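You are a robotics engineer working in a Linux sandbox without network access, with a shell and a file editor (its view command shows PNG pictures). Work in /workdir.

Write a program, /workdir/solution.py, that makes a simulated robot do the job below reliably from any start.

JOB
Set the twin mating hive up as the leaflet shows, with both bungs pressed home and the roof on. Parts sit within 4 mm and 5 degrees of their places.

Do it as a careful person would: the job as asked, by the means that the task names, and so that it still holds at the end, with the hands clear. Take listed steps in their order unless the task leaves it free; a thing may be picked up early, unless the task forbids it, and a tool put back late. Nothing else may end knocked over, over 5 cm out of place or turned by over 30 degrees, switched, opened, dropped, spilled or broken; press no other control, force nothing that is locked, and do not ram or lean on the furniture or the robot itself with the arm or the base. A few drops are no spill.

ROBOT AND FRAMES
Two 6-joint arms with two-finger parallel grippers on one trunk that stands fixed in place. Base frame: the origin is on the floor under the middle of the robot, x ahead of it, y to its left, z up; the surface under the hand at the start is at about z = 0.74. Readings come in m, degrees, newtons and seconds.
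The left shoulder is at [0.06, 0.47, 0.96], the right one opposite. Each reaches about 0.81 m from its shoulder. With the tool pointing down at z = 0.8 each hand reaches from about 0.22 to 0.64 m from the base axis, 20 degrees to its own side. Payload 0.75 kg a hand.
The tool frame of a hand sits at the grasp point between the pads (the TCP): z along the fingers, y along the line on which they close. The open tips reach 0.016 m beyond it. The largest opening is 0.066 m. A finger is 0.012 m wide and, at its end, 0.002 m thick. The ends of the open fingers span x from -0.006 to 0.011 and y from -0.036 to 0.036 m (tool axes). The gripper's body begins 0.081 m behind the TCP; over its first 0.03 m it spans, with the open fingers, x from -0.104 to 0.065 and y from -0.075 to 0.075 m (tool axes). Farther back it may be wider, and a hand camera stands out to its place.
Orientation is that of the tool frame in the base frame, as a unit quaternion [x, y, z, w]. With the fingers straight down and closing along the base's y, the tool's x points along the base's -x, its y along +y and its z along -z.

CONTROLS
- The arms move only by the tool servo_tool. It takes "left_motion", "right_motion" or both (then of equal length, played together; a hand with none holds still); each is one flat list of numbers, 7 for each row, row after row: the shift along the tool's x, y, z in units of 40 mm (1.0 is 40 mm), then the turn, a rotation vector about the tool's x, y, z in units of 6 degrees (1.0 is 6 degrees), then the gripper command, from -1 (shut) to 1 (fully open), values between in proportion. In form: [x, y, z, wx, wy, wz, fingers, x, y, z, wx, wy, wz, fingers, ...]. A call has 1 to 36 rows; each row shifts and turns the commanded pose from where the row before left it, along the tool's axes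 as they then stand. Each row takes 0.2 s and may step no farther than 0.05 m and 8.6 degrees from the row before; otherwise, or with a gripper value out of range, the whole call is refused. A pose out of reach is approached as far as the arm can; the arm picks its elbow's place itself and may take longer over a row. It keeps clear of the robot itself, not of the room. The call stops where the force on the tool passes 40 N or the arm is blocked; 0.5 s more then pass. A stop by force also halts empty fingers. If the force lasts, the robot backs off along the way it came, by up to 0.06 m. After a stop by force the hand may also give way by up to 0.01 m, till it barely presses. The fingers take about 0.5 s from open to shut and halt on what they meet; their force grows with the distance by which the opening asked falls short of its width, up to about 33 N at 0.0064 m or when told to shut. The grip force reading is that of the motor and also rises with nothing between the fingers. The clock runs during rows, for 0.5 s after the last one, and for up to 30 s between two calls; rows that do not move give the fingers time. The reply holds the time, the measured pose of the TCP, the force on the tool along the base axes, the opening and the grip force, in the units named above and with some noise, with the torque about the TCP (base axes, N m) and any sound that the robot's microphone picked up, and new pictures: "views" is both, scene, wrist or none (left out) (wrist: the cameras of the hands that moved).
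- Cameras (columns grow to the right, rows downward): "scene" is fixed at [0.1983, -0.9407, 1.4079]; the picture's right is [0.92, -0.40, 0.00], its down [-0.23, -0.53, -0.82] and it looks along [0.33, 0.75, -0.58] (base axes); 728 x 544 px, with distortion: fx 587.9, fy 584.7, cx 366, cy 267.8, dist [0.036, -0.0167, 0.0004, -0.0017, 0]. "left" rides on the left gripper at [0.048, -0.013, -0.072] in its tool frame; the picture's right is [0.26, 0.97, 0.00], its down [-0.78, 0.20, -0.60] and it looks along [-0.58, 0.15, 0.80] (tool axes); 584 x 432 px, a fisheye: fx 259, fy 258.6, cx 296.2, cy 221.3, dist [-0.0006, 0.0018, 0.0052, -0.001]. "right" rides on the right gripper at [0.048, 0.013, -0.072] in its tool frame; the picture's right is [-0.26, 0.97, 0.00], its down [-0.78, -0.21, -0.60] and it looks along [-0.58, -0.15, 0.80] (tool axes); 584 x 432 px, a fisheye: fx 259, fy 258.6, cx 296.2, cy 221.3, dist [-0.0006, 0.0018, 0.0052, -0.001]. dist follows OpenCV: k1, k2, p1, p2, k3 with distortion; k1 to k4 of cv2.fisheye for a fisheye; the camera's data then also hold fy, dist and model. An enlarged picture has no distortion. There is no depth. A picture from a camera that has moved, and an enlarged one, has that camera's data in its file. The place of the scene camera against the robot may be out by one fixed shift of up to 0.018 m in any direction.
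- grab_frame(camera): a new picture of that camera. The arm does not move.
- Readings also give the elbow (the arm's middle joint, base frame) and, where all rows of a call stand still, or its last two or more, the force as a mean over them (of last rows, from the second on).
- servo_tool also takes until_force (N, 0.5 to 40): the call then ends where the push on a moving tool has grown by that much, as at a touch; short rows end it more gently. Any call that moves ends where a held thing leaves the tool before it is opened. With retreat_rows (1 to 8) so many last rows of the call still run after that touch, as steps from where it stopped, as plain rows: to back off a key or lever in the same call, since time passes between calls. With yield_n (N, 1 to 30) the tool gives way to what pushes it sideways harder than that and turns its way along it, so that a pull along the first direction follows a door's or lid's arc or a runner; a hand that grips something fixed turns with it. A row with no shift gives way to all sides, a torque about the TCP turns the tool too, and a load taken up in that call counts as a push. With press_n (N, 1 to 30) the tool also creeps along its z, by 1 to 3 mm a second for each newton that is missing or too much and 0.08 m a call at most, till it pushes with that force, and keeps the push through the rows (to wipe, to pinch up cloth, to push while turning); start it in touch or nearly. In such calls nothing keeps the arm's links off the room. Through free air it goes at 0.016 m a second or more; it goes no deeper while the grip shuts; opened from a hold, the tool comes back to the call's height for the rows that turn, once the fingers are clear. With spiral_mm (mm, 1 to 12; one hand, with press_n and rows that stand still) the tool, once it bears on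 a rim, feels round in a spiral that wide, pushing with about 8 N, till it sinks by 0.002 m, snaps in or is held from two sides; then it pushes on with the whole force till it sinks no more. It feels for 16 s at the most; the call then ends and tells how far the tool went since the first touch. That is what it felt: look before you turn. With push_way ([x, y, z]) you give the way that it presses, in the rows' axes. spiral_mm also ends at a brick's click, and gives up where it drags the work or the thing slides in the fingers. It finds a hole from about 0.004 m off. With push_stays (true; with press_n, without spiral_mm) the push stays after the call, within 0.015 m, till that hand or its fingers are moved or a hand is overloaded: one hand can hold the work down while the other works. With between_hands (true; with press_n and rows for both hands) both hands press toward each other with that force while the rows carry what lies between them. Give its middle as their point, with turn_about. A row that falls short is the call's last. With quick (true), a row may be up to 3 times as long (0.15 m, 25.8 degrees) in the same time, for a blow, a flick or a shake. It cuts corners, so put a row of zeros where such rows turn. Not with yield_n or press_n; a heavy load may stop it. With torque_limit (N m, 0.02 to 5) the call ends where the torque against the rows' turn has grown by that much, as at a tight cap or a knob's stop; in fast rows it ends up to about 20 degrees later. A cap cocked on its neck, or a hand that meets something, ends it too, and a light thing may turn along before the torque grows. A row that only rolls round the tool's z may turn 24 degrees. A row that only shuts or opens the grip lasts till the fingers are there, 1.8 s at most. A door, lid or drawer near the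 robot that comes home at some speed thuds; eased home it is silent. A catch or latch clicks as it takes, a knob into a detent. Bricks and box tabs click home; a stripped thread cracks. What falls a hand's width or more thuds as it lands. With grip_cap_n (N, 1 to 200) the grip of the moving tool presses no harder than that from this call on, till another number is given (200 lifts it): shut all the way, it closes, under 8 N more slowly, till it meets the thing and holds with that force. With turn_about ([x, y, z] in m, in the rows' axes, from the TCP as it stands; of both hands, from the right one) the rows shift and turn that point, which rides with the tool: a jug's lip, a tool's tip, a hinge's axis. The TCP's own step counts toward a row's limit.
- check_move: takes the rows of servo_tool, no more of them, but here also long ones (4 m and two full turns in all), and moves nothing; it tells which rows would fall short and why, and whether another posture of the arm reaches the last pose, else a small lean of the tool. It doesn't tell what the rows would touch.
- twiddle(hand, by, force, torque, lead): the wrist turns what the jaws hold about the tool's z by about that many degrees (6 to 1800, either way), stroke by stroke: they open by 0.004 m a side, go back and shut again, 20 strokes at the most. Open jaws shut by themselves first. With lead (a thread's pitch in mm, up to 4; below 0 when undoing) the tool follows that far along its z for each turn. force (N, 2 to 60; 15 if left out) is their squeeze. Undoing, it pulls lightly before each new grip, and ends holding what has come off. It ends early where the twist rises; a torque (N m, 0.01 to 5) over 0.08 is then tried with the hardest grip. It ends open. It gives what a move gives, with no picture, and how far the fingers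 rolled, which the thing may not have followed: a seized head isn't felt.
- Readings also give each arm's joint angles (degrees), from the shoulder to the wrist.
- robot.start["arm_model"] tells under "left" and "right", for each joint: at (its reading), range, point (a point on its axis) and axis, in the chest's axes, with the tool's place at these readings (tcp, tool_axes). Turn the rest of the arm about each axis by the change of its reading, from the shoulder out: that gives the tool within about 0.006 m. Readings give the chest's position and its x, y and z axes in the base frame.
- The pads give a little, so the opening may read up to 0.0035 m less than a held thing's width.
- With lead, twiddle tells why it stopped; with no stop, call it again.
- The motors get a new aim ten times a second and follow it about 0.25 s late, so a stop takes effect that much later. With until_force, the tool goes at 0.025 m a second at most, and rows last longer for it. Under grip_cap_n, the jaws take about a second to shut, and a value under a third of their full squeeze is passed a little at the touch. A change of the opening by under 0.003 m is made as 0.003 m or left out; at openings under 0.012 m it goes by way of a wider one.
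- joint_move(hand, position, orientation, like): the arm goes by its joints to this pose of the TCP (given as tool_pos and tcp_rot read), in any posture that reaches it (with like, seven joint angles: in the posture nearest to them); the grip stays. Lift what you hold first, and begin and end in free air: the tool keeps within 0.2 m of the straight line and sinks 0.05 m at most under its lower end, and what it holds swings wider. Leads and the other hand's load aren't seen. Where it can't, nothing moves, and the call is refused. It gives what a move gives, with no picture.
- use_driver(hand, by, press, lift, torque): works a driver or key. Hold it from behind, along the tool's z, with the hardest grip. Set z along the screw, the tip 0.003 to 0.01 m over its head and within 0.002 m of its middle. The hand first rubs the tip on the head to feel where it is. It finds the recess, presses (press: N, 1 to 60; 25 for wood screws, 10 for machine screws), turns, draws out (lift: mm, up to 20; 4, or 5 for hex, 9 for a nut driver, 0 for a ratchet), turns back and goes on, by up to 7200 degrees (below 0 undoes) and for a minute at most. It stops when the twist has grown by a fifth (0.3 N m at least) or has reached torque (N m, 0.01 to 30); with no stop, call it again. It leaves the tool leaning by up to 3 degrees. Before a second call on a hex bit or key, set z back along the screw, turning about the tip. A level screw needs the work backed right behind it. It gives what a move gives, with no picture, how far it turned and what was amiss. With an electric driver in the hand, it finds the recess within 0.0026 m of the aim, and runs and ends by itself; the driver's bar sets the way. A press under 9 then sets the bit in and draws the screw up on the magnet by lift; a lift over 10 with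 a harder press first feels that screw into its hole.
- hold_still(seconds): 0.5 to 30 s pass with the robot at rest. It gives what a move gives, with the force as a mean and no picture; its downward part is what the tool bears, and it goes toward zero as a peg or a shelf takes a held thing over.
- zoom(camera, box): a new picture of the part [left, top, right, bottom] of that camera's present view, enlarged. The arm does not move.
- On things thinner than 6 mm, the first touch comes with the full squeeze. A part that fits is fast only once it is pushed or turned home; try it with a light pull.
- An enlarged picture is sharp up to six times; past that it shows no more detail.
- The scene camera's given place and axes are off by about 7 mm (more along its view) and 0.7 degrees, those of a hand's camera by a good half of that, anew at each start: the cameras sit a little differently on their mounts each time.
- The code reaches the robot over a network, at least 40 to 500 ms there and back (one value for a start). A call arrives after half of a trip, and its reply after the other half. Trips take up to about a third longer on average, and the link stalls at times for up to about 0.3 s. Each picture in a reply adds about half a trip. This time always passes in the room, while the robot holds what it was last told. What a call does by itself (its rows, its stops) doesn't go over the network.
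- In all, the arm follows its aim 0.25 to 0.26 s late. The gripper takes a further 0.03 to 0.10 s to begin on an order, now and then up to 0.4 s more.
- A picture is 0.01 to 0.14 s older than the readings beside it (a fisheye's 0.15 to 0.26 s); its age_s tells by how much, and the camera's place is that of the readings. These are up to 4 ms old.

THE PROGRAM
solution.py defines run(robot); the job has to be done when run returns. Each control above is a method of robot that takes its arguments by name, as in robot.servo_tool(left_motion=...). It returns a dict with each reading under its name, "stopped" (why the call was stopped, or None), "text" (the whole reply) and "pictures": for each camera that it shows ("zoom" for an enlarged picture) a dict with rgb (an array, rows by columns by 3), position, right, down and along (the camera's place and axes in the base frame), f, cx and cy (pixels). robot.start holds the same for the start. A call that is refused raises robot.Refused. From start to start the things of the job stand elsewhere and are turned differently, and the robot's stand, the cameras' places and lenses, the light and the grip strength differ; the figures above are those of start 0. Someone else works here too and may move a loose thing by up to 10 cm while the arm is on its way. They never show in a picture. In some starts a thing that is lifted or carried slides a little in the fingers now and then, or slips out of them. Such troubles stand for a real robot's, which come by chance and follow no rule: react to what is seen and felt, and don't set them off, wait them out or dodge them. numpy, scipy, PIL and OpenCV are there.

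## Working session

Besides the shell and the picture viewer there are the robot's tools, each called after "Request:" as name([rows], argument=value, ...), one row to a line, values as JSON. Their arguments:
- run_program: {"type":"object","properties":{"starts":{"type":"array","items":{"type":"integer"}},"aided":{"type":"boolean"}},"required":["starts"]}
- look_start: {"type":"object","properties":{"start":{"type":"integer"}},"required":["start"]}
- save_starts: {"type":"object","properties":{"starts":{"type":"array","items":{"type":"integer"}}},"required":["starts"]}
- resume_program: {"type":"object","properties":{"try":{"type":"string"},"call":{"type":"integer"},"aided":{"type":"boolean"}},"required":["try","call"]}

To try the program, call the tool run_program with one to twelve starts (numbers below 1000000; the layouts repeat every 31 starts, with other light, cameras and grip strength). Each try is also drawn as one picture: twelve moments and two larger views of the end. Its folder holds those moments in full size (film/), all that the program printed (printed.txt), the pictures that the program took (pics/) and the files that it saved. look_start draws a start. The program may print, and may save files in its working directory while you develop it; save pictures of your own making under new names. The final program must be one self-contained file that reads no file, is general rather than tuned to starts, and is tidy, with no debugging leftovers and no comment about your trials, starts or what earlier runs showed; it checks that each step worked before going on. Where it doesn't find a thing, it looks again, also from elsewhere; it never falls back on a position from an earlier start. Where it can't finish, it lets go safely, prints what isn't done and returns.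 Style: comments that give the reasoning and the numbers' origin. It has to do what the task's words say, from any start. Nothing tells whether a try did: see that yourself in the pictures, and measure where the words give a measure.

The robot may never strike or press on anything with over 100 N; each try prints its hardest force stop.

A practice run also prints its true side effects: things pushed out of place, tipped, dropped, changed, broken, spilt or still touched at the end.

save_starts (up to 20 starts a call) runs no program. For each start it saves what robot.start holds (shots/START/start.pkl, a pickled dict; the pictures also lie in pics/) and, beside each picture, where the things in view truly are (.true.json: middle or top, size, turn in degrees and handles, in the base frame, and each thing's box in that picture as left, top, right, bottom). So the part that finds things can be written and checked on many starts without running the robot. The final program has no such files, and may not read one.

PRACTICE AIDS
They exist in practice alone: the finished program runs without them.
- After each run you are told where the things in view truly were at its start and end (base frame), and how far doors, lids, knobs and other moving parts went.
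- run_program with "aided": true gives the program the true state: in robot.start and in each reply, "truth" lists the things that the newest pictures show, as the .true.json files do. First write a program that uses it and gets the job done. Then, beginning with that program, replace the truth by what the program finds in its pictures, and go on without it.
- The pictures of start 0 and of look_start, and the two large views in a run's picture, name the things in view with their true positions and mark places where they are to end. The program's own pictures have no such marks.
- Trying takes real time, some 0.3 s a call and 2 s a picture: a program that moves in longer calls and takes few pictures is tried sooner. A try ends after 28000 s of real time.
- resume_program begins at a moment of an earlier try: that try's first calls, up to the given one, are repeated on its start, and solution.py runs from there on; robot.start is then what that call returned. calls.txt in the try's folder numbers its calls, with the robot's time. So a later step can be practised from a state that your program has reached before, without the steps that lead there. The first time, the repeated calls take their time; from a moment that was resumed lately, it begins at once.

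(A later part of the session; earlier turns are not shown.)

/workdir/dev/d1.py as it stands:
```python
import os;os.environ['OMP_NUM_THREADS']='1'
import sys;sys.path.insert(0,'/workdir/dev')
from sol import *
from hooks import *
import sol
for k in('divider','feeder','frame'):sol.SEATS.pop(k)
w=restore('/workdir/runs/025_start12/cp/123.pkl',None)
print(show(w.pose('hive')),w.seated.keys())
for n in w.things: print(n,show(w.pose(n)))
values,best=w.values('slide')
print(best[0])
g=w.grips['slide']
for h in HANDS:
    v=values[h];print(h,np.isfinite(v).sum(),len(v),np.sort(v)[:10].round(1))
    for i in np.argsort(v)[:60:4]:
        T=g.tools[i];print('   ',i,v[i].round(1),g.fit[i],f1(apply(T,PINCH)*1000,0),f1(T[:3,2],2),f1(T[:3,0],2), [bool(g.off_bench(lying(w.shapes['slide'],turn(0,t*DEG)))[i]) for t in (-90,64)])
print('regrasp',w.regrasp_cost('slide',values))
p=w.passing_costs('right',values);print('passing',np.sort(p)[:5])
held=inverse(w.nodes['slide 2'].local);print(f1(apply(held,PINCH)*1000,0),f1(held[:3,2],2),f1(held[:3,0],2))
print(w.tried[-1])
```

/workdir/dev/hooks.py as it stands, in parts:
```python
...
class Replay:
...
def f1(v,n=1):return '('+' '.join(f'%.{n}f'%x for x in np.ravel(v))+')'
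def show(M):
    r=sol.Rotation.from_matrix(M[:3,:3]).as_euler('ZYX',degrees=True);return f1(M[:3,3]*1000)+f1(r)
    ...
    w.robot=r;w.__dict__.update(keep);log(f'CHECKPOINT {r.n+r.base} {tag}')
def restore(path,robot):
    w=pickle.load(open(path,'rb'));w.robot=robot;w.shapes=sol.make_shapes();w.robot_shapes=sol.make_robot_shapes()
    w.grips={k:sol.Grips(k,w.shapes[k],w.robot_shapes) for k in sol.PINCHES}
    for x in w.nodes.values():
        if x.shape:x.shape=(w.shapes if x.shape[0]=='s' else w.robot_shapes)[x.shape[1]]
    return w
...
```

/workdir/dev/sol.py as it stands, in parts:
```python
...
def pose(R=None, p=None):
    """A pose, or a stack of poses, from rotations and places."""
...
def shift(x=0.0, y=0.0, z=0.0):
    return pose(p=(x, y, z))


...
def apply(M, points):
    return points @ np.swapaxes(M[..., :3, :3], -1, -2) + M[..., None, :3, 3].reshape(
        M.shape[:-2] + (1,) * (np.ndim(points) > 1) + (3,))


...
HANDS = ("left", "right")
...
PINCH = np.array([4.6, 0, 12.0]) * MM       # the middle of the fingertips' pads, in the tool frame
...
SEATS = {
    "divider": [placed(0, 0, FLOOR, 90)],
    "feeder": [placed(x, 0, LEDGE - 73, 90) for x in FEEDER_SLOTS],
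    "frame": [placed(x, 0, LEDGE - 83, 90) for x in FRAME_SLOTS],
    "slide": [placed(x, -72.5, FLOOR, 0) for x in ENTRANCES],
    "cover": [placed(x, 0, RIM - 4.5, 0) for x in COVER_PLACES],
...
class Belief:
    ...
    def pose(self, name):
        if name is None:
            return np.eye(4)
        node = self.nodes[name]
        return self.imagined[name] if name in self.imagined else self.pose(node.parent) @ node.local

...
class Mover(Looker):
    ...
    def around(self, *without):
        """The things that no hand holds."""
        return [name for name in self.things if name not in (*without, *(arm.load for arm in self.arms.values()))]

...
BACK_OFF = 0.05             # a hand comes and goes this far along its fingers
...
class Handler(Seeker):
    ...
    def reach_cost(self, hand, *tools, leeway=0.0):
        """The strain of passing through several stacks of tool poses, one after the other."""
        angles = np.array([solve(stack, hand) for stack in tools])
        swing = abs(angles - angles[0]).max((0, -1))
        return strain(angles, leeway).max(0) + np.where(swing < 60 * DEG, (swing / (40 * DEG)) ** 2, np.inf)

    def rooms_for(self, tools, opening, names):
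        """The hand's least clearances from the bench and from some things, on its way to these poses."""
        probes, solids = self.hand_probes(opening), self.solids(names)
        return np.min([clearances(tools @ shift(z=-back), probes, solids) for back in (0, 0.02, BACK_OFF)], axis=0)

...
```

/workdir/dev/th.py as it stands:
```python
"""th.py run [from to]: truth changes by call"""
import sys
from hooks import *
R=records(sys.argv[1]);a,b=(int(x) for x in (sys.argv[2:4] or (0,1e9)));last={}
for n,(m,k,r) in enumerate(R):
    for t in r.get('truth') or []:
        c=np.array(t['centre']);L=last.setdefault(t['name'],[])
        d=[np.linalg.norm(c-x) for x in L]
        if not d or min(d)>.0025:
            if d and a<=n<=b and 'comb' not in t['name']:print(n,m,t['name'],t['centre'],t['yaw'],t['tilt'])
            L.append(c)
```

```bash
cd /workdir/dev && python - <<'EOF'
s=open('hooks.py').read()
s=s.replace("def restore(path,robot):\n","def restore(path,robot):\n    import __main__\n    if not hasattr(__main__,'Refused'):__main__.Refused=Replay.Refused\n")
open('hooks.py','w').write(s)
EOF
python d1.py
```

```text
(515.4 -50.2 740.0)(-90.5 -0.0 0.0) dict_keys(['slide 1'])
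roof (428.4 -473.8 740.2)(121.0 -0.0 0.0)
hive (515.4 -50.2 740.0)(-90.5 -0.0 0.0)
rack (527.7 235.6 739.9)(-0.2 -0.2 -0.0)
frame 1 (527.9 163.6 753.4)(0.2 -0.0 0.0)
frame 2 (527.8 211.4 753.4)(0.0 0.2 -0.1)
frame 3 (527.6 259.5 753.4)(0.0 0.2 0.0)
frame 4 (527.4 307.5 753.8)(0.1 -0.0 -0.1)
cover 1 (326.0 -126.5 740.3)(-175.6 -0.0 0.1)
cover 2 (304.7 50.2 740.0)(-173.7 -0.0 0.0)
leaflet (694.4 -78.4 740.0)(-2.0 0.0 0.0)
flask (878.8 -529.3 740.0)(-73.3 -0.0 0.0)
feeder 1 (334.1 174.9 740.0)(6.6 0.1 0.2)
feeder 2 (317.9 360.6 739.9)(17.0 -0.0 -0.0)
divider stand (351.2 307.7 740.3)(-179.5 0.0 -0.1)
divider (352.3 301.4 748.5)(-179.7 0.0 0.4)
slide stand (328.4 -256.9 740.1)(0.4 0.0 0.2)
slide 1 (443.6 10.5 750.0)(-90.6 -0.6 1.1)
bung 1 (534.2 -248.7 739.6)(-101.4 -0.0 -0.0)
bung 2 (608.1 -249.9 739.9)(75.7 -0.0 0.0)
slide 2 (394.3 -225.8 766.9)(57.6 0.2 64.7)
0.37529758579375994
left 264 617 [8.4 8.4 8.4 8.4 8.4 8.4 8.4 8.4 8.4 8.4]
    75 8.4 False (0 -2 14) (0.00 -0.26 0.97) (0.00 -0.97 -0.26) [False, False]
    76 8.4 False (0 -1 14) (0.00 -0.38 0.92) (0.00 -0.92 -0.38) [False, False]
    77 8.4 False (0 -1 14) (0.00 -0.50 0.87) (0.00 -0.87 -0.50) [False, False]
    78 8.4 False (0 -1 14) (0.00 -0.61 0.79) (0.00 -0.79 -0.61) [False, False]
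    79 8.4 False (0 -1 14) (0.00 -0.71 0.71) (0.00 -0.71 -0.71) [False, False]
    80 8.5 False (0 -1 14) (0.00 -0.79 0.61) (0.00 -0.61 -0.79) [False, False]
    81 8.5 False (0 -1 14) (0.00 -0.87 0.50) (0.00 -0.50 -0.87) [False, True]
    82 8.5 False (0 -1 14) (0.00 -0.92 0.38) (0.00 -0.38 -0.92) [False, True]
    83 8.5 False (0 -1 14) (0.00 -0.97 0.26) (0.00 -0.26 -0.97) [False, True]
    84 8.5 False (0 -1 14) (0.00 -0.99 0.13) (0.00 -0.13 -0.99) [False, True]
    85 8.5 False (0 -1 14) (0.00 -1.00 0.00) (0.00 -0.00 -1.00) [False, True]
    86 8.6 False (0 -1 14) (0.00 -0.99 -0.13) (0.00 0.13 -0.99) [False, True]
    87 8.6 False (0 -1 14) (0.00 -0.97 -0.26) (0.00 0.26 -0.97) [False, True]
    62 8.7 False (0 -1 14) (0.00 0.99 0.13) (0.00 -0.13 0.99) [False, False]
    61 9.4 False (0 -1 14) (0.00 1.00 -0.00) (0.00 0.00 1.00) [False, False]
right 524 617 [0.4 0.4 0.4 0.4 0.4 0.9 1.  1.  1.1 1.1]
    5 0.4 True (0 -14 47) (0.00 0.61 -0.79) (0.00 0.79 0.61) [True, False]
    2 0.4 True (0 -14 47) (0.00 0.26 -0.97) (0.00 0.97 0.26) [False, False]
    43 1.1 True (0 -14 47) (0.00 0.71 -0.71) (0.00 -0.71 -0.71) [False, False]
    40 1.4 True (0 -14 47) (0.00 0.92 -0.38) (0.00 -0.38 -0.92) [True, False]
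    48 16.7 True (0 -14 47) (0.00 0.13 -0.99) (0.00 -0.99 -0.13) [False, False]
    7 16.7 True (0 -14 47) (0.00 0.79 -0.61) (0.00 0.61 0.79) [True, False]
    9 16.7 True (0 -14 47) (0.00 0.92 -0.38) (0.00 0.38 0.92) [True, False]
    11 16.8 True (0 -14 47) (0.00 0.99 -0.13) (0.00 0.13 0.99) [True, False]
    13 16.8 True (0 -14 47) (0.00 0.99 0.13) (0.00 -0.13 0.99) [True, False]
    543 16.8 False (15 -2 46) (0.13 0.00 -0.99) (-0.99 0.00 -0.13) [False, False]
    428 16.9 False (-15 -2 46) (0.00 0.00 -1.00) (1.00 0.00 0.00) [False, False]
    429 16.9 False (-15 -2 46) (0.13 0.00 -0.99) (0.99 0.00 0.13) [False, False]
    430 16.9 False (-15 -2 46) (0.26 0.00 -0.97) (0.97 0.00 0.26) [False, False]
    522 16.9 False (15 -2 46) (-0.38 0.00 -0.92) (-0.92 0.00 0.38) [False, False]
    523 17.0 False (15 -2 46) (-0.50 0.00 -0.87) (-0.87 0.00 0.50) [False, False]
regrasp 16.43404758579376
passing [19.20231906 19.20308773 19.21388046 19.21467201 19.22132102]
(0 -2 46) (-0.00 -0.87 0.50) (-0.00 -0.50 -0.87)
Plan(cost=np.float64(20.034156643384367), hand='right', name='slide 2', grip=np.int64(273), tool=array([[ 0.        ,  1.        ,  0.        ,  0.        ],
       [-0.5       ,  0.        , -0.8660254 ,  0.0111923 ],
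       [-0.8660254 ,  0.        ,  0.5       ,  0.04398372],
       [ 0.        ,  0.        ,  0.        ,  1.        ]]), width=np.float64(0.04))
```

```bash
cd /workdir && python dev/th.py 025_start12 0 115 2>&1 | cut -c1-200 | head -40; dev/lg 025_start12 | awk '/#32 /{f=1} f' | head -42
```

```text
0 start mini frame [0.53, 0.259, 0.799] 0.0 0
0 start mini frame [0.53, 0.211, 0.799] 0.0 0
0 start mini frame [0.53, 0.163, 0.799] 0.0 0
0 start mini feeder [0.321, 0.36, 0.78] -163.0 0
0 start queen guard slide [0.42, -0.242, 0.744] 58.0 64
0 start inner cover [0.328, -0.126, 0.752] 4.0 0
0 start cork bung [0.61, -0.25, 0.749] -47.0 0
40 servo_tool queen guard slide [0.289, -0.26, 0.776] -89.0 3
41 servo_tool queen guard slide [0.289, -0.267, 0.852] -91.0 16
43 servo_tool queen guard slide [0.591, -0.4, 0.791] -142.0 64
45 servo_tool queen guard slide [0.591, -0.4, 0.76] -142.0 64
46 servo_tool queen guard slide [0.592, -0.399, 0.748] -142.0 64
47 servo_tool queen guard slide [0.593, -0.4, 0.744] -142.0 65
74 servo_tool queen guard slide [0.593, -0.4, 0.767] -142.0 64
76 servo_tool queen guard slide [0.418, 0.059, 1.037] 159.0 27
83 servo_tool queen guard slide [0.417, 0.059, 1.04] 159.0 27
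90 servo_tool queen guard slide [0.298, 0.243, 0.985] -4.0 15
91 servo_tool queen guard slide [0.415, 0.009, 0.844] -90.0 5
93 servo_tool queen guard slide [0.431, 0.014, 0.816] -90.0 5
94 servo_tool queen guard slide [0.431, 0.01, 0.817] -90.0 5
95 servo_tool queen guard slide [0.428, 0.011, 0.814] -90.0 5
96 servo_tool queen guard slide [0.428, 0.011, 0.818] -91.0 5
100 servo_tool queen guard slide [0.432, 0.011, 0.805] -90.0 5
101 servo_tool queen guard slide [0.433, 0.01, 0.795] -91.0 2
102 servo_tool queen guard slide [0.434, 0.011, 0.787] -91.0 0
103 servo_tool queen guard slide [0.434, 0.011, 0.779] -91.0 0
REACH #32 right slide 1 pinch(0 -1 46) w40 tilt45 err(-4 -4 13) yaw-1 tilt44/3
  travel #34 right miss(1.7 1.1 7.3) 0.3 q(53 41 80 -13 101 63) F(-2 -4 1) w66.0
 GRIP #40 slide 1 q(45 25 110 -5 64 53) F(0 1 12) w41.8
   nudge right (0 0 80)
CHECKPOINT 42 step  real 191 cpu 52
PUTDOWN right slide 1
  travel #43 right miss(-2.2 2.2 4.3) 0.6 q(28 43 88 -63 61 123) F(-4 -2 2) w38.9
    press(2,) swayFalse
      #47 moved(1.0 0.0 -3.7) F(-4 -2 4) off(290.0 163.6 -34.5)(59.9 -28.2 -44.9)
 LETGO #47 q(28 50 86 -66 59 128) F(-4 -2 4) w38.9
CHECKPOINT 51 step  real 214 cpu 55
REACH #52 right slide 2 pinch(0 -14 47) w12 tilt16 err(-133 -13 33) yaw-147 tilt13/64
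  travel #55 right miss(-0.7 0.1 9.9) 1.0 q(42 -9 143 6 28 -141) F(-0 -0 2) w37.9
 LOSE #56 slide 2 err(-133 -13 33) yaw-147 tilt13/64
TROUBLE #56 the slide 2 is not where it was
CHECKPOINT 60 step  real 234 cpu 57
SEEK ['slide 2']
  travel #62 right miss(-3.2 2.9 5.2) 0.5 q(-46 -22 110 1 60 1) F(1 0 -2) w47.9
CHECKPOINT 64 step  real 251 cpu 63
REACH #65 right slide 1 pinch(0 -1 14) w40 tilt7 err(-5 -2 -0) yaw-9 tilt66/64
  travel #68 right miss(0.4 -5.2 1.6) 0.8 q(9 47 64 -7 69 -105) F(-6 -2 1) w50.8
 GRIP #73 slide 1 q(8 50 71 -6 55 -114) F(-3 -1 2) w38.8
   nudge right (0 0 25)
CHECKPOINT 75 step  real 276 cpu 65
PASS from right
  travel #76 right miss(-3.1 -0.4 0.4) 1.8 q(59 21 80 -21 26 -5) F(3 6 1) w38.8
REACH #77 left slide 1 pinch(0 -14 47) w12 tilt53 err(-3 0 -0) yaw1 tilt27/27
  travel #79 left miss(0.3 3.1 -2.8) 1.4 q(-27 8 89 -53 64 -72) F(-4 2 -1) w38.1
 GRIP #84 slide 1 q(-32 14 87 -54 58 -72) F(-4 2 0) w10.9
  travel #89 right miss(-4.3 2.0 2.4) 1.3 q(-47 -21 111 2 60 -0) F(3 -2 2) w55.8
CHECKPOINT 89 step  real 323 cpu 67
SET left slide 1 (-60 -72 10) t=231
  travel #91 left miss(-14.4 -1.9 25.9) 0.5 q(-65 39 78 49 55 84) F(0 -1 2) w10.9
  watch #92 slide 1 off(1.4 -18.7 66.0)(5.3 0.1 0.3) sd(0.3  TRUE (2 -19 66)t5
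  watch #98 slide 1 off(0.4 -5.4 40.2)(5.2 0.1 -0.3) sd(0.2  TRUE (0 -6 40)t5
  watch #105 slide 1 off(-0.3 0.5 1.2)(0.2 -0.2 -0.2) sd(0.7  TRUE (0 0 2)t0
 LETGO #105 q(-62 47 75 44 49 88) F(-2 3 2) w10.9
CHECKPOINT 108 step  real 374 cpu 69
  (before check off(-0.3 0.5 1.2)(0.2 -0.2 -0.2) sd(1.7 
   vote #109 left slide 1 1 s0.71/0.97 n169 s0.78/1.15 n165 s0.77/1.18 n164
   vote #110 scene slide 1 1 s0.70/0.94 n362 s0.69/0.89 n371 s0.77/1.15 n359
 CHECK #110 slide 1 off(-0.4 -0.3 -0.3)(1.1 -0.6 -0.1) sd(0.4 0.2 0.3)(0.2 0.3 0.2) TRUE (0 0 -0)t1
```

```bash
cd /workdir && python dev/th.py 025_start2 80 402 2>&1 | cut -c1-200 | head -60
```

```text
94 servo_tool queen guard slide [0.612, -0.372, 0.752] -170.0 90
120 servo_tool mating hive roof [0.566, -0.521, 0.775] -171.0 0
123 servo_tool queen guard slide [0.616, -0.373, 0.752] -168.0 90
124 servo_tool queen guard slide [0.619, -0.372, 0.752] -167.0 90
125 servo_tool queen guard slide [0.622, -0.375, 0.752] -171.0 90
136 servo_tool queen guard slide [0.625, -0.376, 0.751] -179.0 82
149 servo_tool queen guard slide [0.628, -0.373, 0.752] -167.0 90
150 servo_tool queen guard slide [0.631, -0.372, 0.752] -165.0 90
163 servo_tool queen guard slide [0.634, -0.371, 0.752] -164.0 90
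164 servo_tool queen guard slide [0.638, -0.369, 0.752] -161.0 90
182 servo_tool queen guard slide [0.646, -0.365, 0.752] -152.0 90
207 servo_tool queen guard slide [0.649, -0.364, 0.751] -159.0 82
220 servo_tool queen guard slide [0.653, -0.363, 0.752] -146.0 90
234 servo_tool queen guard slide [0.656, -0.364, 0.752] -146.0 90
246 servo_tool queen guard slide [0.66, -0.362, 0.752] -139.0 90
259 servo_tool queen guard slide [0.664, -0.361, 0.752] -138.0 90
260 servo_tool queen guard slide [0.667, -0.357, 0.752] -135.0 90
274 servo_tool queen guard slide [0.671, -0.352, 0.752] -124.0 90
286 servo_tool queen guard slide [0.673, -0.35, 0.752] -122.0 90
287 servo_tool queen guard slide [0.674, -0.344, 0.752] -117.0 90
300 servo_tool queen guard slide [0.676, -0.337, 0.752] -112.0 90
313 servo_tool queen guard slide [0.678, -0.33, 0.752] -102.0 90
338 servo_tool mating hive roof [0.581, -0.487, 0.775] -166.0 0
340 servo_tool queen guard slide [0.67, -0.302, 0.752] -62.0 90
340 servo_tool mating hive roof [0.593, -0.448, 0.775] -166.0 0
342 servo_tool queen guard slide [0.668, -0.295, 0.751] -61.0 88
369 servo_tool mating hive roof [0.588, -0.449, 0.791] -167.0 1
370 servo_tool mating hive roof [0.593, -0.45, 0.802] -167.0 0
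372 servo_tool mating hive roof [0.602, -0.576, 0.825] 180.0 1
374 servo_tool mating hive roof [0.599, -0.579, 0.786] 179.0 0
375 servo_tool mating hive roof [0.599, -0.578, 0.776] 179.0 0
388 servo_tool queen guard slide [0.668, -0.286, 0.765] 103.0 96
389 servo_tool queen guard slide [0.664, -0.283, 0.784] 106.0 95
393 servo_tool queen guard slide [0.666, -0.284, 0.813] 103.0 96
394 servo_tool queen guard slide [0.673, -0.282, 0.766] 99.0 97
397 servo_tool queen guard slide [0.676, -0.281, 0.766] 98.0 98
398 servo_tool queen guard slide [0.68, -0.285, 0.763] 117.0 90
399 servo_tool queen guard slide [0.684, -0.297, 0.752] 105.0 90
```

```bash
cd /workdir && dev/lg 025_start2 | awk '/CHECK #/{f=1} f' | head -75; python dev/th.py 025_start2 0 100 | cut -c1-150 | grep -v "frame\|feeder" | head -20
```

```text
 CHECK #82 slide 1 off(0.1 0.2 -0.6)(1.4 -0.6 -0.3) sd(0.3 0.2 0.3)(0.2 0.2 0.2) TRUE (0 -0 -0)t1
CHECKPOINT 82 step  real 316 cpu 52
DRAWOUT slide 2
 TOUCH right slide 2 tilt32(-1.2 0.6 16.0)
  travel #85 left miss(-10.6 -1.2 -0.1) 1.8 q(48 -21 110 -3 62 2) F(0 -1 -3) w27.7
  travel #88 right miss(-7.6 -5.8 -11.4) 2.2 q(17 53 66 -34 52 -111) F(-7 -2 2) w0.0
    press(2,) swayFalse
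      #93 moved(0.2 0.0 -0.2) F(1 -0 4)
    press(2,) swayTrue
      #94 moved(-68.6 -0.9 -7.8) F(6 1 -0)
   nudge right (0 0 50)
 LOSE #97 slide 2 err(45 0 -7) yaw-9 tilt64/90
CHECKPOINT 100 step  real 407 cpu 79
REACH #101 right slide 2 pinch(-15 -2 46) w3 tilt26 err(-12 2 22) yaw172 tilt88/90
   nudge right (0 0 8)
  travel #105 right miss(0.2 2.4 8.7) 0.6 q(-4 37 79 32 56 60) F(-0 0 -2) w29.0
 LOSE #108 slide 2 err(-10 1 27) yaw-173 tilt91/90
TROUBLE #108 the slide 2 is not where it was
CHECKPOINT 112 step  real 441 cpu 80
SEEK ['slide 2']
  travel #114 right miss(3.6 -0.9 -10.4) 2.4 q(-126 17 89 5 60 -1) F(-3 -4 0) w38.9
CHECKPOINT 116 step  real 460 cpu 86
DRAWOUT slide 2
 TOUCH right slide 2 tilt15(10.5 -1.0 24.0)
  travel #120 right miss(-7.8 -7.0 -11.2) 2.5 q(11 40 85 -7 42 -141) F(-3 -1 2) w0.0
    press(2,) swayFalse
      #124 moved(1.4 0.1 -3.0) F(-4 -1 4)
    press(2,) swayTrue
      #125 moved(-59.0 -14.5 -5.0) F(8 3 3)
   nudge right (0 0 50)
 LOSE #128 slide 2 err(-11 2 0) yaw1 tilt90/90
CHECKPOINT 130 step  real 556 cpu 107
DRAWOUT slide 2
 TOUCH right slide 2 tilt19(10.5 -1.1 17.3)
  travel #133 right miss(2.4 0.2 7.6) 0.4 q(14 43 78 -18 48 -106) F(-6 -1 1) w0.0
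    press(2,) swayFalse
      #137 moved(0.8 0.1 -0.6) F(-4 -1 4)
    press(2,) swayTrue
      #138 moved(-63.2 -3.5 -6.7) F(8 -1 4)
   nudge right (0 0 50)
 LOSE #141 slide 2 err(-2 -0 0) yaw0 tilt90/90
CHECKPOINT 143 step  real 626 cpu 128
DRAWOUT slide 2
 TOUCH right slide 2 tilt20(10.5 -0.9 25.8)
  travel #146 right miss(0.6 0.6 7.3) 0.6 q(16 46 72 -20 56 -124) F(-6 -2 0) w0.0
    press(2,) swayFalse
      #150 moved(0.3 0.1 -4.6) F(-3 -0 4)
    press(2,) swayTrue
      #151 moved(-62.7 -4.9 -4.1) F(8 2 3)
   nudge right (0 0 50)
 LOSE #154 slide 2 err(-9 -3 -0) yaw-6 tilt90/90
CHECKPOINT 156 step  real 689 cpu 148
DRAWOUT slide 2
 TOUCH right slide 2 tilt12(10.5 -1.3 23.1)
  travel #160 right miss(-0.3 0.9 7.0) 0.7 q(12 51 60 -9 66 84) F(-7 -1 2) w0.0
    press(2,) swayFalse
      #164 moved(-1.1 -0.1 -10.1) F(-2 -0 6)
    press(2,) swayTrue
      #165 moved(-62.6 -4.0 0.3) F(10 1 4)
   nudge right (0 0 50)
 LOSE #168 slide 2 err(-8 -3 -0) yaw-4 tilt90/90
CHECKPOINT 170 step  real 755 cpu 168
SEEK ['slide 2']
  travel #172 right miss(5.3 -0.2 -8.5) 2.0 q(-126 16 90 4 60 -1) F(-4 -6 -0) w65.9
CHECKPOINT 174 step  real 775 cpu 173
DRAWOUT slide 2
 TOUCH right slide 2 tilt3(10.6 -1.2 22.7)
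  travel #178 right miss(-8.8 -3.3 -7.0) 2.0 q(9 57 51 0 74 -74) F(-8 -1 1) w0.0
    press(2,) swayFalse
      #182 moved(-0.0 0.1 -9.8) F(-4 -0 2)
    press(2,) swayTrue
      #183 moved(-63.0 -2.6 -2.2) F(10 1 3)
   nudge right (0 0 50)
 LOSE #186 slide 2 err(-10 -6 2) yaw-10 tilt88/90
CHECKPOINT 188 step  real 836 cpu 191
0 start queen guard slide [0.657, -0.372, 0.744] -180.0 64
0 start inner cover [0.399, -0.174, 0.752] 1.0 0
0 start cork bung [0.599, -0.284, 0.749] 83.0 0
39 servo_tool queen guard slide [0.519, -0.34, 0.766] 55.0 65
41 servo_tool queen guard slide [0.271, -0.013, 1.086] -146.0 47
42 servo_tool queen guard slide [0.299, 0.002, 1.067] -173.0 16
52 servo_tool queen guard slide [0.299, 0.001, 1.07] -173.0 16
56 servo_tool queen guard slide [0.298, 0.002, 1.073] -173.0 16
58 servo_tool queen guard slide [0.295, 0.136, 0.908] 20.0 20
59 servo_tool queen guard slide [0.486, -0.028, 0.834] -94.0 4
61 servo_tool queen guard slide [0.498, -0.026, 0.818] -94.0 5
62 servo_tool queen guard slide [0.501, -0.029, 0.819] -95.0 6
63 servo_tool queen guard slide [0.498, -0.025, 0.814] -94.0 5
65 servo_tool queen guard slide [0.501, -0.026, 0.819] -94.0 5
69 servo_tool queen guard slide [0.503, -0.028, 0.814] -95.0 5
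70 servo_tool queen guard slide [0.503, -0.029, 0.808] -95.0 5
72 servo_tool queen guard slide [0.504, -0.027, 0.795] -95.0 5
73 servo_tool queen guard slide [0.506, -0.027, 0.79] -95.0 0
74 servo_tool queen guard slide [0.506, -0.027, 0.782] -94.0 0
75 servo_tool queen guard slide [0.506, -0.027, 0.779] -94.0 0
```

```bash
cd /workdir && cat dev/ov.py | head -30; grep -n "#13[3-9]\|#89\|#9[0-4]" runs/025_start2/log.txt | cut -c1-200; cd dev && python ov.py 025_start2 83 89 134 147 
```

```text
"""overlay: ov.py run n [n...]  -> v/a.png"""
import sys;sys.path.insert(0,'/workdir/dev')
from vt import *
from hooks import *
def overlay(v,size=584,lines=True):
    d=decode(v['rec'])['pictures']['zoom'];pic=Picture(d,v['cam']);k=size/d['rgb'].shape[0]
    im=cv2.resize(np.clip(d['rgb']*1.2,0,255).astype(np.uint8),None,fx=k,fy=k,interpolation=cv2.INTER_AREA if k<1 else cv2.INTER_CUBIC)
    bodies=[(SH[kind_of(n)],M) for n,M in v['things'].items()]+[b for T,w in v['hands'].values() for b in fingers(T,w)]
    for sh,M in bodies if lines else []:
        P=apply(inverse(v['V'])@M,sh.points);P=P[P[:,2]>.02];u=pic.project(P);ok=pic.inside(u);P,u=P[ok],u[ok]
        if not len(P):continue
        dd=np.max([trace(bodies,v['V'],pic.rays(u+e))[0] for e in([.02,.01],[-.02,-.01],[.01,-.02],[-.01,.02])],0)
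        u=np.rint((u[dd>P[:,2]-.0004]+.5)*k-.5).astype(int);im[u[:,1],u[:,0]]=(0,255,255)
    cv2.putText(im,f"{v['n']} {v['cam']}",(4,14),0,.5,(255,255,255),1);return im
def sheet(ims,path='/workdir/v/a.png',width=1500):
    rows=[[]]
    for im in ims:
        if sum(i.shape[1] for i in rows[-1])+im.shape[1]>width:rows.append([])
        rows[-1].append(im)
    rows=[np.hstack(r) for r in rows if r];W=max(r.shape[1] for r in rows)
    cv2.imwrite(path,np.vstack([np.pad(r,((0,0),(0,W-r.shape[1]),(0,0))) for r in rows])[...,::-1])
if __name__=='__main__':
    V=views(sys.argv[1]);size=int(os.environ.get('S',480))
    sheet([overlay(V[min(V,key=lambda n:abs(n-int(a.rstrip('r'))))],size,not a.endswith('r')) for a in sys.argv[2:]])
225:   track #89 right slide 2 True s0.78/1.57 n170 s0.78/1.60 n169 d (0.7 1.0 -0.2) (0.3 0.1 -0.1)
226:    glide #90 miss(-0.2 -3.0 1.0) 0.7 F(-5 -1 1)
227:    glide #91 miss(1.9 -0.3 0.0) 0.4 F(-7 -2 2)
228:    glide #92 miss(-0.1 -1.2 0.5) 0.4 F(-1 0 2)
230:      #93 moved(0.2 0.0 -0.2) F(1 -0 4)
232:      #94 moved(-68.6 -0.9 -7.8) F(6 1 -0)
313:  travel #133 right miss(2.4 0.2 7.6) 0.4 q(14 43 78 -18 48 -106) F(-6 -1 1) w0.0
314:   track #134 right slide 2 True s0.73/1.25 n191 s0.74/1.25 n190 d (-0.6 0.1 0.1) (-0.3 -0.1 0.2)
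315:    glide #135 miss(0.2 -0.2 1.2) 0.3 F(1 -0 2)
316:    glide #136 miss(-1.0 -1.1 -0.4) 0.4 F(-2 -1 2)
318:      #137 moved(0.8 0.1 -0.6) F(-4 -1 4)
320:      #138 moved(-63.2 -3.5 -6.7) F(8 -1 4)
322:    glide #139 miss(-10.5 2.4 -13.5) 2.0 F(1 -0 -3)
```

View /workdir/v/a.png

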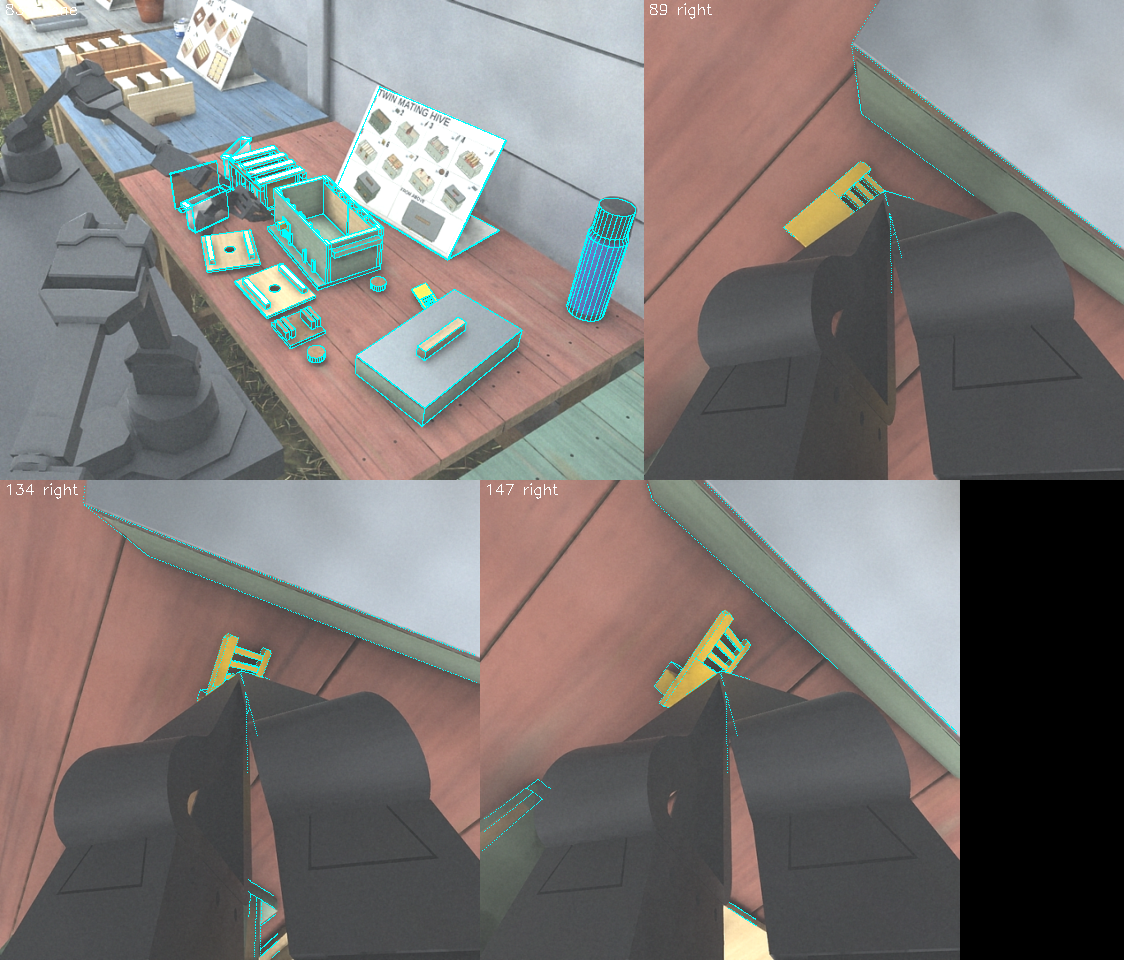

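```bash
cd /workdir && cat src/20_shapes.py | sed -n 95,203p; cd dev; cat > d2.py <<'EOF'
import os;os.environ['OMP_NUM_THREADS']='1'
import sys;sys.path.insert(0,'/workdir/dev')
from sol import *
from hooks import *
import sol
for k in('divider','feeder','frame'):sol.SEATS.pop(k)
for cp in (82,130,143):
    w=restore(f'/workdir/runs/025_start2/cp/{cp}.pkl',None)
    print(w.pose('slide 2').round(3))
w=restore(f'/workdir/runs/025_start2/cp/82.pkl',None)
g=w.grips['slide'];name='slide 2';M=w.pose(name)
print(show(w.pose('roof')))
for h in HANDS:
    T=M@g.tools
    rc=w.reach_cost(h,T,shift(z=.025)@T,T@shift(z=-BACK_OFF))
    ok=np.flatnonzero(np.isfinite(rc));print(h,len(ok))
    names=w.around(name)
    for i in ok[::max(1,len(ok)//25)]:
        r=w.rooms_for(T[i],g.widths[i]+.01,names)
        print(i,rc[i].round(1),f1(apply(g.tools[i],PINCH)*1000,0),g.widths[i],f1(T[i][:3,2],2),{n:round(x*1000,1) for n,x in zip(['bench',*names,'mount'],r.astype(float)) if x<.006})
EOF
python d2.py
```

```text
        self.rest_odds = np.linalg.norm(np.cross(b - a, c - a), axis=1) / (2 * hull.area)
        level = unit(b - a)
        self.rests = np.stack([level, np.cross(level, hull.equations[:, :3]), -hull.equations[:, :3]], 1)
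        self.low, self.high = every.min(0), every.max(0)
        self.centre, self.radius = (self.low + self.high) / 2, np.linalg.norm(self.high - self.low) / 2
        self.corners = np.array(list(itertools.product(*zip(self.low, self.high))))
        solid = [corners * MM for corners, _ in solid or pieces]
        self.box_middles = np.array([(c.max(0) + c.min(0)) / 2 for c in solid], np.float32)
        self.box_halves = np.array([(c.max(0) - c.min(0)) / 2 for c in solid], np.float32)

    def contains(self, points):
        outside = points @ self.normals.T - self.offsets
        return (np.maximum.reduceat(outside, self.starts, axis=1) < 0).any(1)

    def cast(self, origin, rays):
        """Inverse distance (0 for a miss) and face of the first hit of rays from one origin.

        The inverse distance to a plane is linear in the ray, so one product gives them all: a
        ray is inside a piece behind its last front plane and before its first back plane.
        """
        room = self.offsets - self.normals @ origin
        room[abs(room) < 1e-9] = 1e-9
        front = room < 0
        seen = np.add.reduceat(front, self.starts)[self.owner] > 0
        slopes = (self.normals / room[:, None]).astype(np.float32)
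        rays = rays.astype(np.float32).T
        faces, backs = np.flatnonzero(front), np.flatnonzero(~front & seen)
        if not len(faces):
            return np.zeros(rays.shape[1]), np.zeros(rays.shape[1], int)
        first = np.flatnonzero(np.diff(self.owner[faces], prepend=-1))
        back_first = np.flatnonzero(np.diff(self.owner[backs], prepend=-1))
        entries, exits = slopes[faces] @ rays, slopes[backs] @ rays
        best, face = np.zeros(rays.shape[1], np.float32), np.zeros(rays.shape[1], int)
        for a, b, c, d in zip(first, [*first[1:], len(faces)], back_first, [*back_first[1:], len(backs)]):
            enter = entries[a:b].min(0)
            hit = np.flatnonzero((enter > best) & (enter > exits[c:d].max(0)))
            best[hit], face[hit] = enter[hit], faces[a + entries[a:b, hit].argmin(0)]
        return best, face

    def distance(self, points):
        """Distance of points from the thing's solid boxes; negative inside."""
        best = np.full(len(points), np.inf, np.float32)
        points = np.ascontiguousarray(points.T, np.float32)
        for middle, half in zip(self.box_middles, self.box_halves):
            beyond = abs(points - middle[:, None]) - half[:, None]
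            outside = np.sqrt((np.maximum(beyond, 0) ** 2).sum(0))
            np.minimum(best, outside + np.minimum(beyond.max(0), 0), out=best)
        return best


# The hive's frame: x along its length, the front with the entrances towards -y, z = 0 below.
FRAME_SLOTS, FEEDER_SLOTS = (-59, -24, 24, 59), (-95.5, 95.5)
ENTRANCES, COVER_PLACES = (-60, 60), (-62.5, 62.5)
FLOOR, LEDGE, RIM = 10, 102, 115
# Things that come on a stand are looked for together with it.
GROUPS = {"full rack": [("rack", (0, 0, 0))] + [("frame", (0, y, 14)) for y in (-72, -24, 24, 72)],
          "standing divider": [("divider stand", (0, 0, 0)), ("divider", (0, 0, 8))]}


def make_shapes():
    runner = block(21, 26, -76, -72, FLOOR, 42, METAL) + block(16, 26, -78.5, -76, FLOOR, 42, METAL)
    liner = (block(3.5, 134, 60, 67, FLOOR, LEDGE, WOOD) + block(111.5, 134, 60, 67, LEDGE, RIM, WOOD, (2, 0))
             + sum((block(a, b, 60, 67, LEDGE, RIM, WOOD, (2, 2))
                    for a, b in ((3.5, 12), (36, 47), (71, 79.5))), []))
    floor = block(-134, 134, -92, 72, 0, FLOOR, GREEN)
    ends = mirrored(block(122, 134, -60, 60, FLOOR, RIM, GREEN) + block(134, 149, -60, 60, 86, 100, GREEN), "x")
    hive = Shape(
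        floor + ends + mirrored(liner, "xy") + mirrored(shifted(mirrored(runner, "x"), ENTRANCES[1]), "x")
        + mirrored(block(-134, 134, 67, 72, FLOOR, RIM, GREEN) + block(-3.5, 3.5, 64, 67, FLOOR, RIM, WOOD), "y"),
        floor + ends + mirrored(block(-134, 134, 60, 72, FLOOR, RIM, GREEN), "y")
        + mirrored(shifted(mirrored(block(16, 26, -78.5, -72, FLOOR, 42, METAL), "x"), ENTRANCES[1]), "x"))

    top_bar = block(-66, 66, -11, 11, 83, 90, WOOD)
    frame = Shape(top_bar + block(-46, 46, -7, 7, 0, 6, WOOD) + block(-46, 46, -0.8, 0.8, 6, 83, WAX)
                  + mirrored(block(46, 52, -9, 9, 0, 83, WOOD), "x"))

    lugs = mirrored(block(52, 66, -15, 15, 73, 80, WHITE), "x")
    feeder = Shape(lugs + block(-52, 52, -16, 16, 0, 2.5, WHITE) + mirrored(block(-52, 52, 13.5, 16, 2.5, 80, WHITE), "y")
                   + mirrored(block(49.5, 52, -13.5, 13.5, 2.5, 80, WHITE), "x"),
                   lugs + block(-52, 52, -16, 16, 0, 80, WHITE))

    # The slide's back lies in y = 0; its tab stands out towards -y.
    tab = block(-6, 6, -23.3, -3, 37, 55, YELLOW)
    slide = Shape(tab + block(-20, 20, -3, 0, 26, 55, YELLOW)
                  + mirrored(prism([(13, 0), (18, 0), (20, 2), (20, 26), (13, 26)], -3, 0, YELLOW), "x")
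                  + sum((block(-13, 13, -3, 0, z, z + 3.1, YELLOW) for z in (4.3, 11.55, 18.8)), []),
                  tab + block(-20, 20, -3, 0, 0, 55, YELLOW))

    board = block(-61.2, 61.2, -70.5, 70.5, 4.5, 10, WOOD) + mirrored(
        block(40, 52, -50, 50, 10, 23.5, WOOD) + block(48.5, 56.5, -58, 58, 0, 4.5, WOOD), "x")
    shapes = {
        "hive": hive, "frame": frame, "feeder": feeder, "slide": slide,
        "divider": Shape(block(-63.5, 63.5, -3, 3, 0, 104, BROWN)),
        "cover": Shape(board + drum([(12.5, 9.9), (12.5, 10.05)], BROWN), board),
        "bung": Shape(drum([(11.5, 0), (12, 6)], CORK) + drum([(17.5, 6), (17.5, 19)], CORK)),
        "roof": Shape(block(-145, 145, -83, 83, 0, 46, GREEN) + block(-145, 145, -83, 83, 46, 47, SLATE)
                      + block(-60, 60, -10, 10, 47, 69, WOOD)),
        "rack": Shape(block(-69, 69, -98, 98, 0, 8, BROWN) + mirrored(block(56, 68, 74, 90, 8, 84, BROWN), "xy")
                      + mirrored(block(56, 68, -90, 90, 84, 97, BROWN), "x")),
        "divider stand": Shape(block(-50, 50, -12, 12, 0, 8, BROWN) + mirrored(block(-35, 35, 3.5, 11.5, 8, 28.5, BROWN), "y")),
        "slide stand": Shape(block(-41, 41, -39, 39, 0, 8, BROWN) + mirrored(
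            block(19, 28, -22, 22, 8, 28.5, BROWN) + block(32.5, 41, -22, 22, 8, 28.5, BROWN), "x")),
        "leaflet": Shape(prism([(0, 2), (150, 266), (153, 264), (4, 2)], -203, 203, WHITE) + block(0, 195, -203, 203, 0, 2, WHITE),
                         sum((block(15 * i, 195, -203, 203, 0, 26.6 * (i + 1), WHITE) for i in range(10)), [])),
        "flask": Shape(drum([(38, 0), (38, 190), (32, 204)], BLUE) + drum([(33, 204), (33, 258)], DARK)),
    }
    for whole, parts in GROUPS.items():
        shapes[whole] = Shape(sum((shifted(shapes[kind].pieces, *place) for kind, place in parts), []))
    return shapes
[[-1.     0.001 -0.012  0.657]
 [-0.011 -0.443  0.897 -0.402]
 [-0.004  0.897  0.443  0.743]
 [ 0.     0.     0.     1.   ]]
[[-0.551 -0.82  -0.157  0.615]
 [-0.09  -0.129  0.988 -0.405]
 [-0.83   0.558 -0.003  0.758]
 [ 0.     0.     0.     1.   ]]
[[-0.553 -0.818 -0.157  0.616]
 [-0.09  -0.129  0.988 -0.404]
 [-0.828  0.561 -0.002  0.758]
 [ 0.     0.     0.     1.   ]]
(565.3 -525.5 740.3)(-170.7 0.0 0.0)
left 0
right 33
456 2.7 (15 -2 31) 0.003 (0.51 -0.77 -0.38) {'bench': np.float64(-33.3), 'hive': np.float64(-13.4), 'bung 2': np.float64(-7.9)}
457 1.7 (15 -2 31) 0.003 (0.62 -0.70 -0.35) {'bench': np.float64(-38.0), 'hive': np.float64(-10.8), 'slide stand': np.float64(5.2), 'bung 2': np.float64(-8.8)}
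458 1.2 (15 -2 31) 0.003 (0.72 -0.63 -0.31) {'bench': np.float64(-43.1), 'hive': np.float64(-9.8), 'slide stand': np.float64(-5.9), 'bung 2': np.float64(-6.6)}
459 0.9 (15 -2 31) 0.003 (0.80 -0.54 -0.27) {'bench': np.float64(-48.4), 'hive': np.float64(-1.3), 'slide stand': np.float64(-6.5), 'bung 2': np.float64(-6.9)}
460 0.8 (15 -2 31) 0.003 (0.87 -0.44 -0.22) {'bench': np.float64(-53.9), 'slide stand': np.float64(-6.3), 'bung 2': np.float64(-6.1)}
461 0.8 (15 -2 31) 0.003 (0.93 -0.33 -0.17) {'bench': np.float64(-59.4), 'roof': np.float64(-0.6), 'slide stand': np.float64(-11.3), 'bung 2': np.float64(2.7)}
462 1.0 (15 -2 31) 0.003 (0.97 -0.22 -0.11) {'bench': np.float64(-64.9), 'roof': np.float64(-7.2), 'slide stand': np.float64(-11.2), 'bung 2': np.float64(0.0)}
463 1.9 (15 -2 31) 0.003 (0.99 -0.11 -0.05) {'bench': np.float64(-70.3), 'roof': np.float64(-7.2), 'slide stand': np.float64(-10.7), 'bung 1': np.float64(-12.8)}
509 1.6 (15 -2 31) 0.003 (0.99 -0.11 -0.05) {'bench': np.float64(-66.2), 'slide stand': np.float64(-11.0), 'bung 1': np.float64(-5.5)}
510 0.9 (15 -2 31) 0.003 (0.97 -0.22 -0.11) {'bench': np.float64(-60.9), 'hive': np.float64(1.0), 'slide stand': np.float64(-11.2)}
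511 0.8 (15 -2 31) 0.003 (0.93 -0.33 -0.17) {'bench': np.float64(-55.5), 'hive': np.float64(-10.9), 'slide stand': np.float64(-9.9), 'bung 2': np.float64(-2.1)}
512 0.8 (15 -2 31) 0.003 (0.87 -0.44 -0.22) {'bench': np.float64(-50.2), 'hive': np.float64(-10.0), 'slide stand': np.float64(-1.4), 'bung 2': np.float64(-6.7)}
513 1.0 (15 -2 31) 0.003 (0.80 -0.54 -0.27) {'bench': np.float64(-45.1), 'hive': np.float64(-10.0), 'bung 2': np.float64(-6.8)}
514 1.3 (15 -2 31) 0.003 (0.72 -0.63 -0.31) {'bench': np.float64(-40.1), 'hive': np.float64(-10.8), 'bung 2': np.float64(-9.3)}
515 1.9 (15 -2 31) 0.003 (0.62 -0.70 -0.35) {'bench': np.float64(-35.4), 'hive': np.float64(-11.3), 'bung 2': np.float64(-7.4)}
523 2.8 (15 -2 46) 0.003 (0.51 -0.77 -0.38) {'bench': np.float64(-26.6), 'hive': np.float64(-12.3), 'bung 2': np.float64(-5.6)}
524 1.7 (15 -2 46) 0.003 (0.62 -0.70 -0.35) {'bench': np.float64(-31.4), 'hive': np.float64(-12.1), 'bung 2': np.float64(-8.9)}
525 1.1 (15 -2 46) 0.003 (0.72 -0.63 -0.31) {'bench': np.float64(-36.4), 'hive': np.float64(-9.7), 'slide stand': np.float64(-6.1), 'bung 2': np.float64(-7.5)}
526 0.8 (15 -2 46) 0.003 (0.80 -0.54 -0.27) {'bench': np.float64(-41.8), 'hive': np.float64(-11.4), 'slide stand': np.float64(-7.6), 'bung 2': np.float64(-4.8)}
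527 0.7 (15 -2 46) 0.003 (0.87 -0.44 -0.22) {'bench': np.float64(-47.2), 'hive': np.float64(2.4), 'slide stand': np.float64(-4.9), 'bung 2': np.float64(-2.5)}
528 0.7 (15 -2 46) 0.003 (0.93 -0.33 -0.17) {'bench': np.float64(-52.8), 'slide stand': np.float64(-8.0), 'bung 2': np.float64(3.2)}
529 0.9 (15 -2 46) 0.003 (0.97 -0.22 -0.11) {'bench': np.float64(-58.3), 'roof': np.float64(-3.1), 'slide stand': np.float64(-10.9), 'bung 2': np.float64(3.5)}
530 1.4 (15 -2 46) 0.003 (0.99 -0.11 -0.05) {'bench': np.float64(-63.6), 'roof': np.float64(-7.7), 'slide stand': np.float64(-9.6), 'bung 1': np.float64(-0.5), 'bung 2': np.float64(5.3)}
531 4.2 (15 -2 46) 0.003 (1.00 0.01 0.00) {'bench': np.float64(-69.8), 'roof': np.float64(-7.0), 'slide stand': np.float64(-9.9), 'bung 1': np.float64(-9.9)}
557 3.7 (15 -2 46) 0.003 (1.00 0.01 0.00) {'bench': np.float64(-65.6), 'slide stand': np.float64(-10.4), 'bung 1': np.float64(-7.9)}
558 1.2 (15 -2 46) 0.003 (0.99 -0.11 -0.05) {'bench': np.float64(-59.5), 'slide stand': np.float64(-11.4)}
559 0.8 (15 -2 46) 0.003 (0.97 -0.22 -0.11) {'bench': np.float64(-54.2), 'hive': np.float64(-9.8), 'slide stand': np.float64(-11.0), 'bung 2': np.float64(4.9)}
560 0.7 (15 -2 46) 0.003 (0.93 -0.33 -0.17) {'bench': np.float64(-48.9), 'hive': np.float64(-10.7), 'slide stand': np.float64(-10.4), 'bung 2': np.float64(-2.6)}
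561 0.7 (15 -2 46) 0.003 (0.87 -0.44 -0.22) {'bench': np.float64(-43.6), 'hive': np.float64(-11.2), 'bung 2': np.float64(-5.8)}
562 0.9 (15 -2 46) 0.003 (0.80 -0.54 -0.27) {'bench': np.float64(-38.4), 'hive': np.float64(-10.8), 'bung 2': np.float64(-8.5)}
563 1.3 (15 -2 46) 0.003 (0.72 -0.63 -0.31) {'bench': np.float64(-33.5), 'hive': np.float64(-10.7), 'bung 2': np.float64(-7.9)}
564 2.0 (15 -2 46) 0.003 (0.62 -0.70 -0.35) {'bench': np.float64(-28.8), 'hive': np.float64(-12.5), 'bung 2': np.float64(-5.9)}
593 4.8 (0 -16 46) 0.018000000000000002 (1.00 0.01 0.00) {'bench': np.float64(-107.9), 'roof': np.float64(-0.2), 'slide stand': np.float64(-10.9), 'bung 1': np.float64(-9.2), 'bung 2': np.float64(-5.6)}
```

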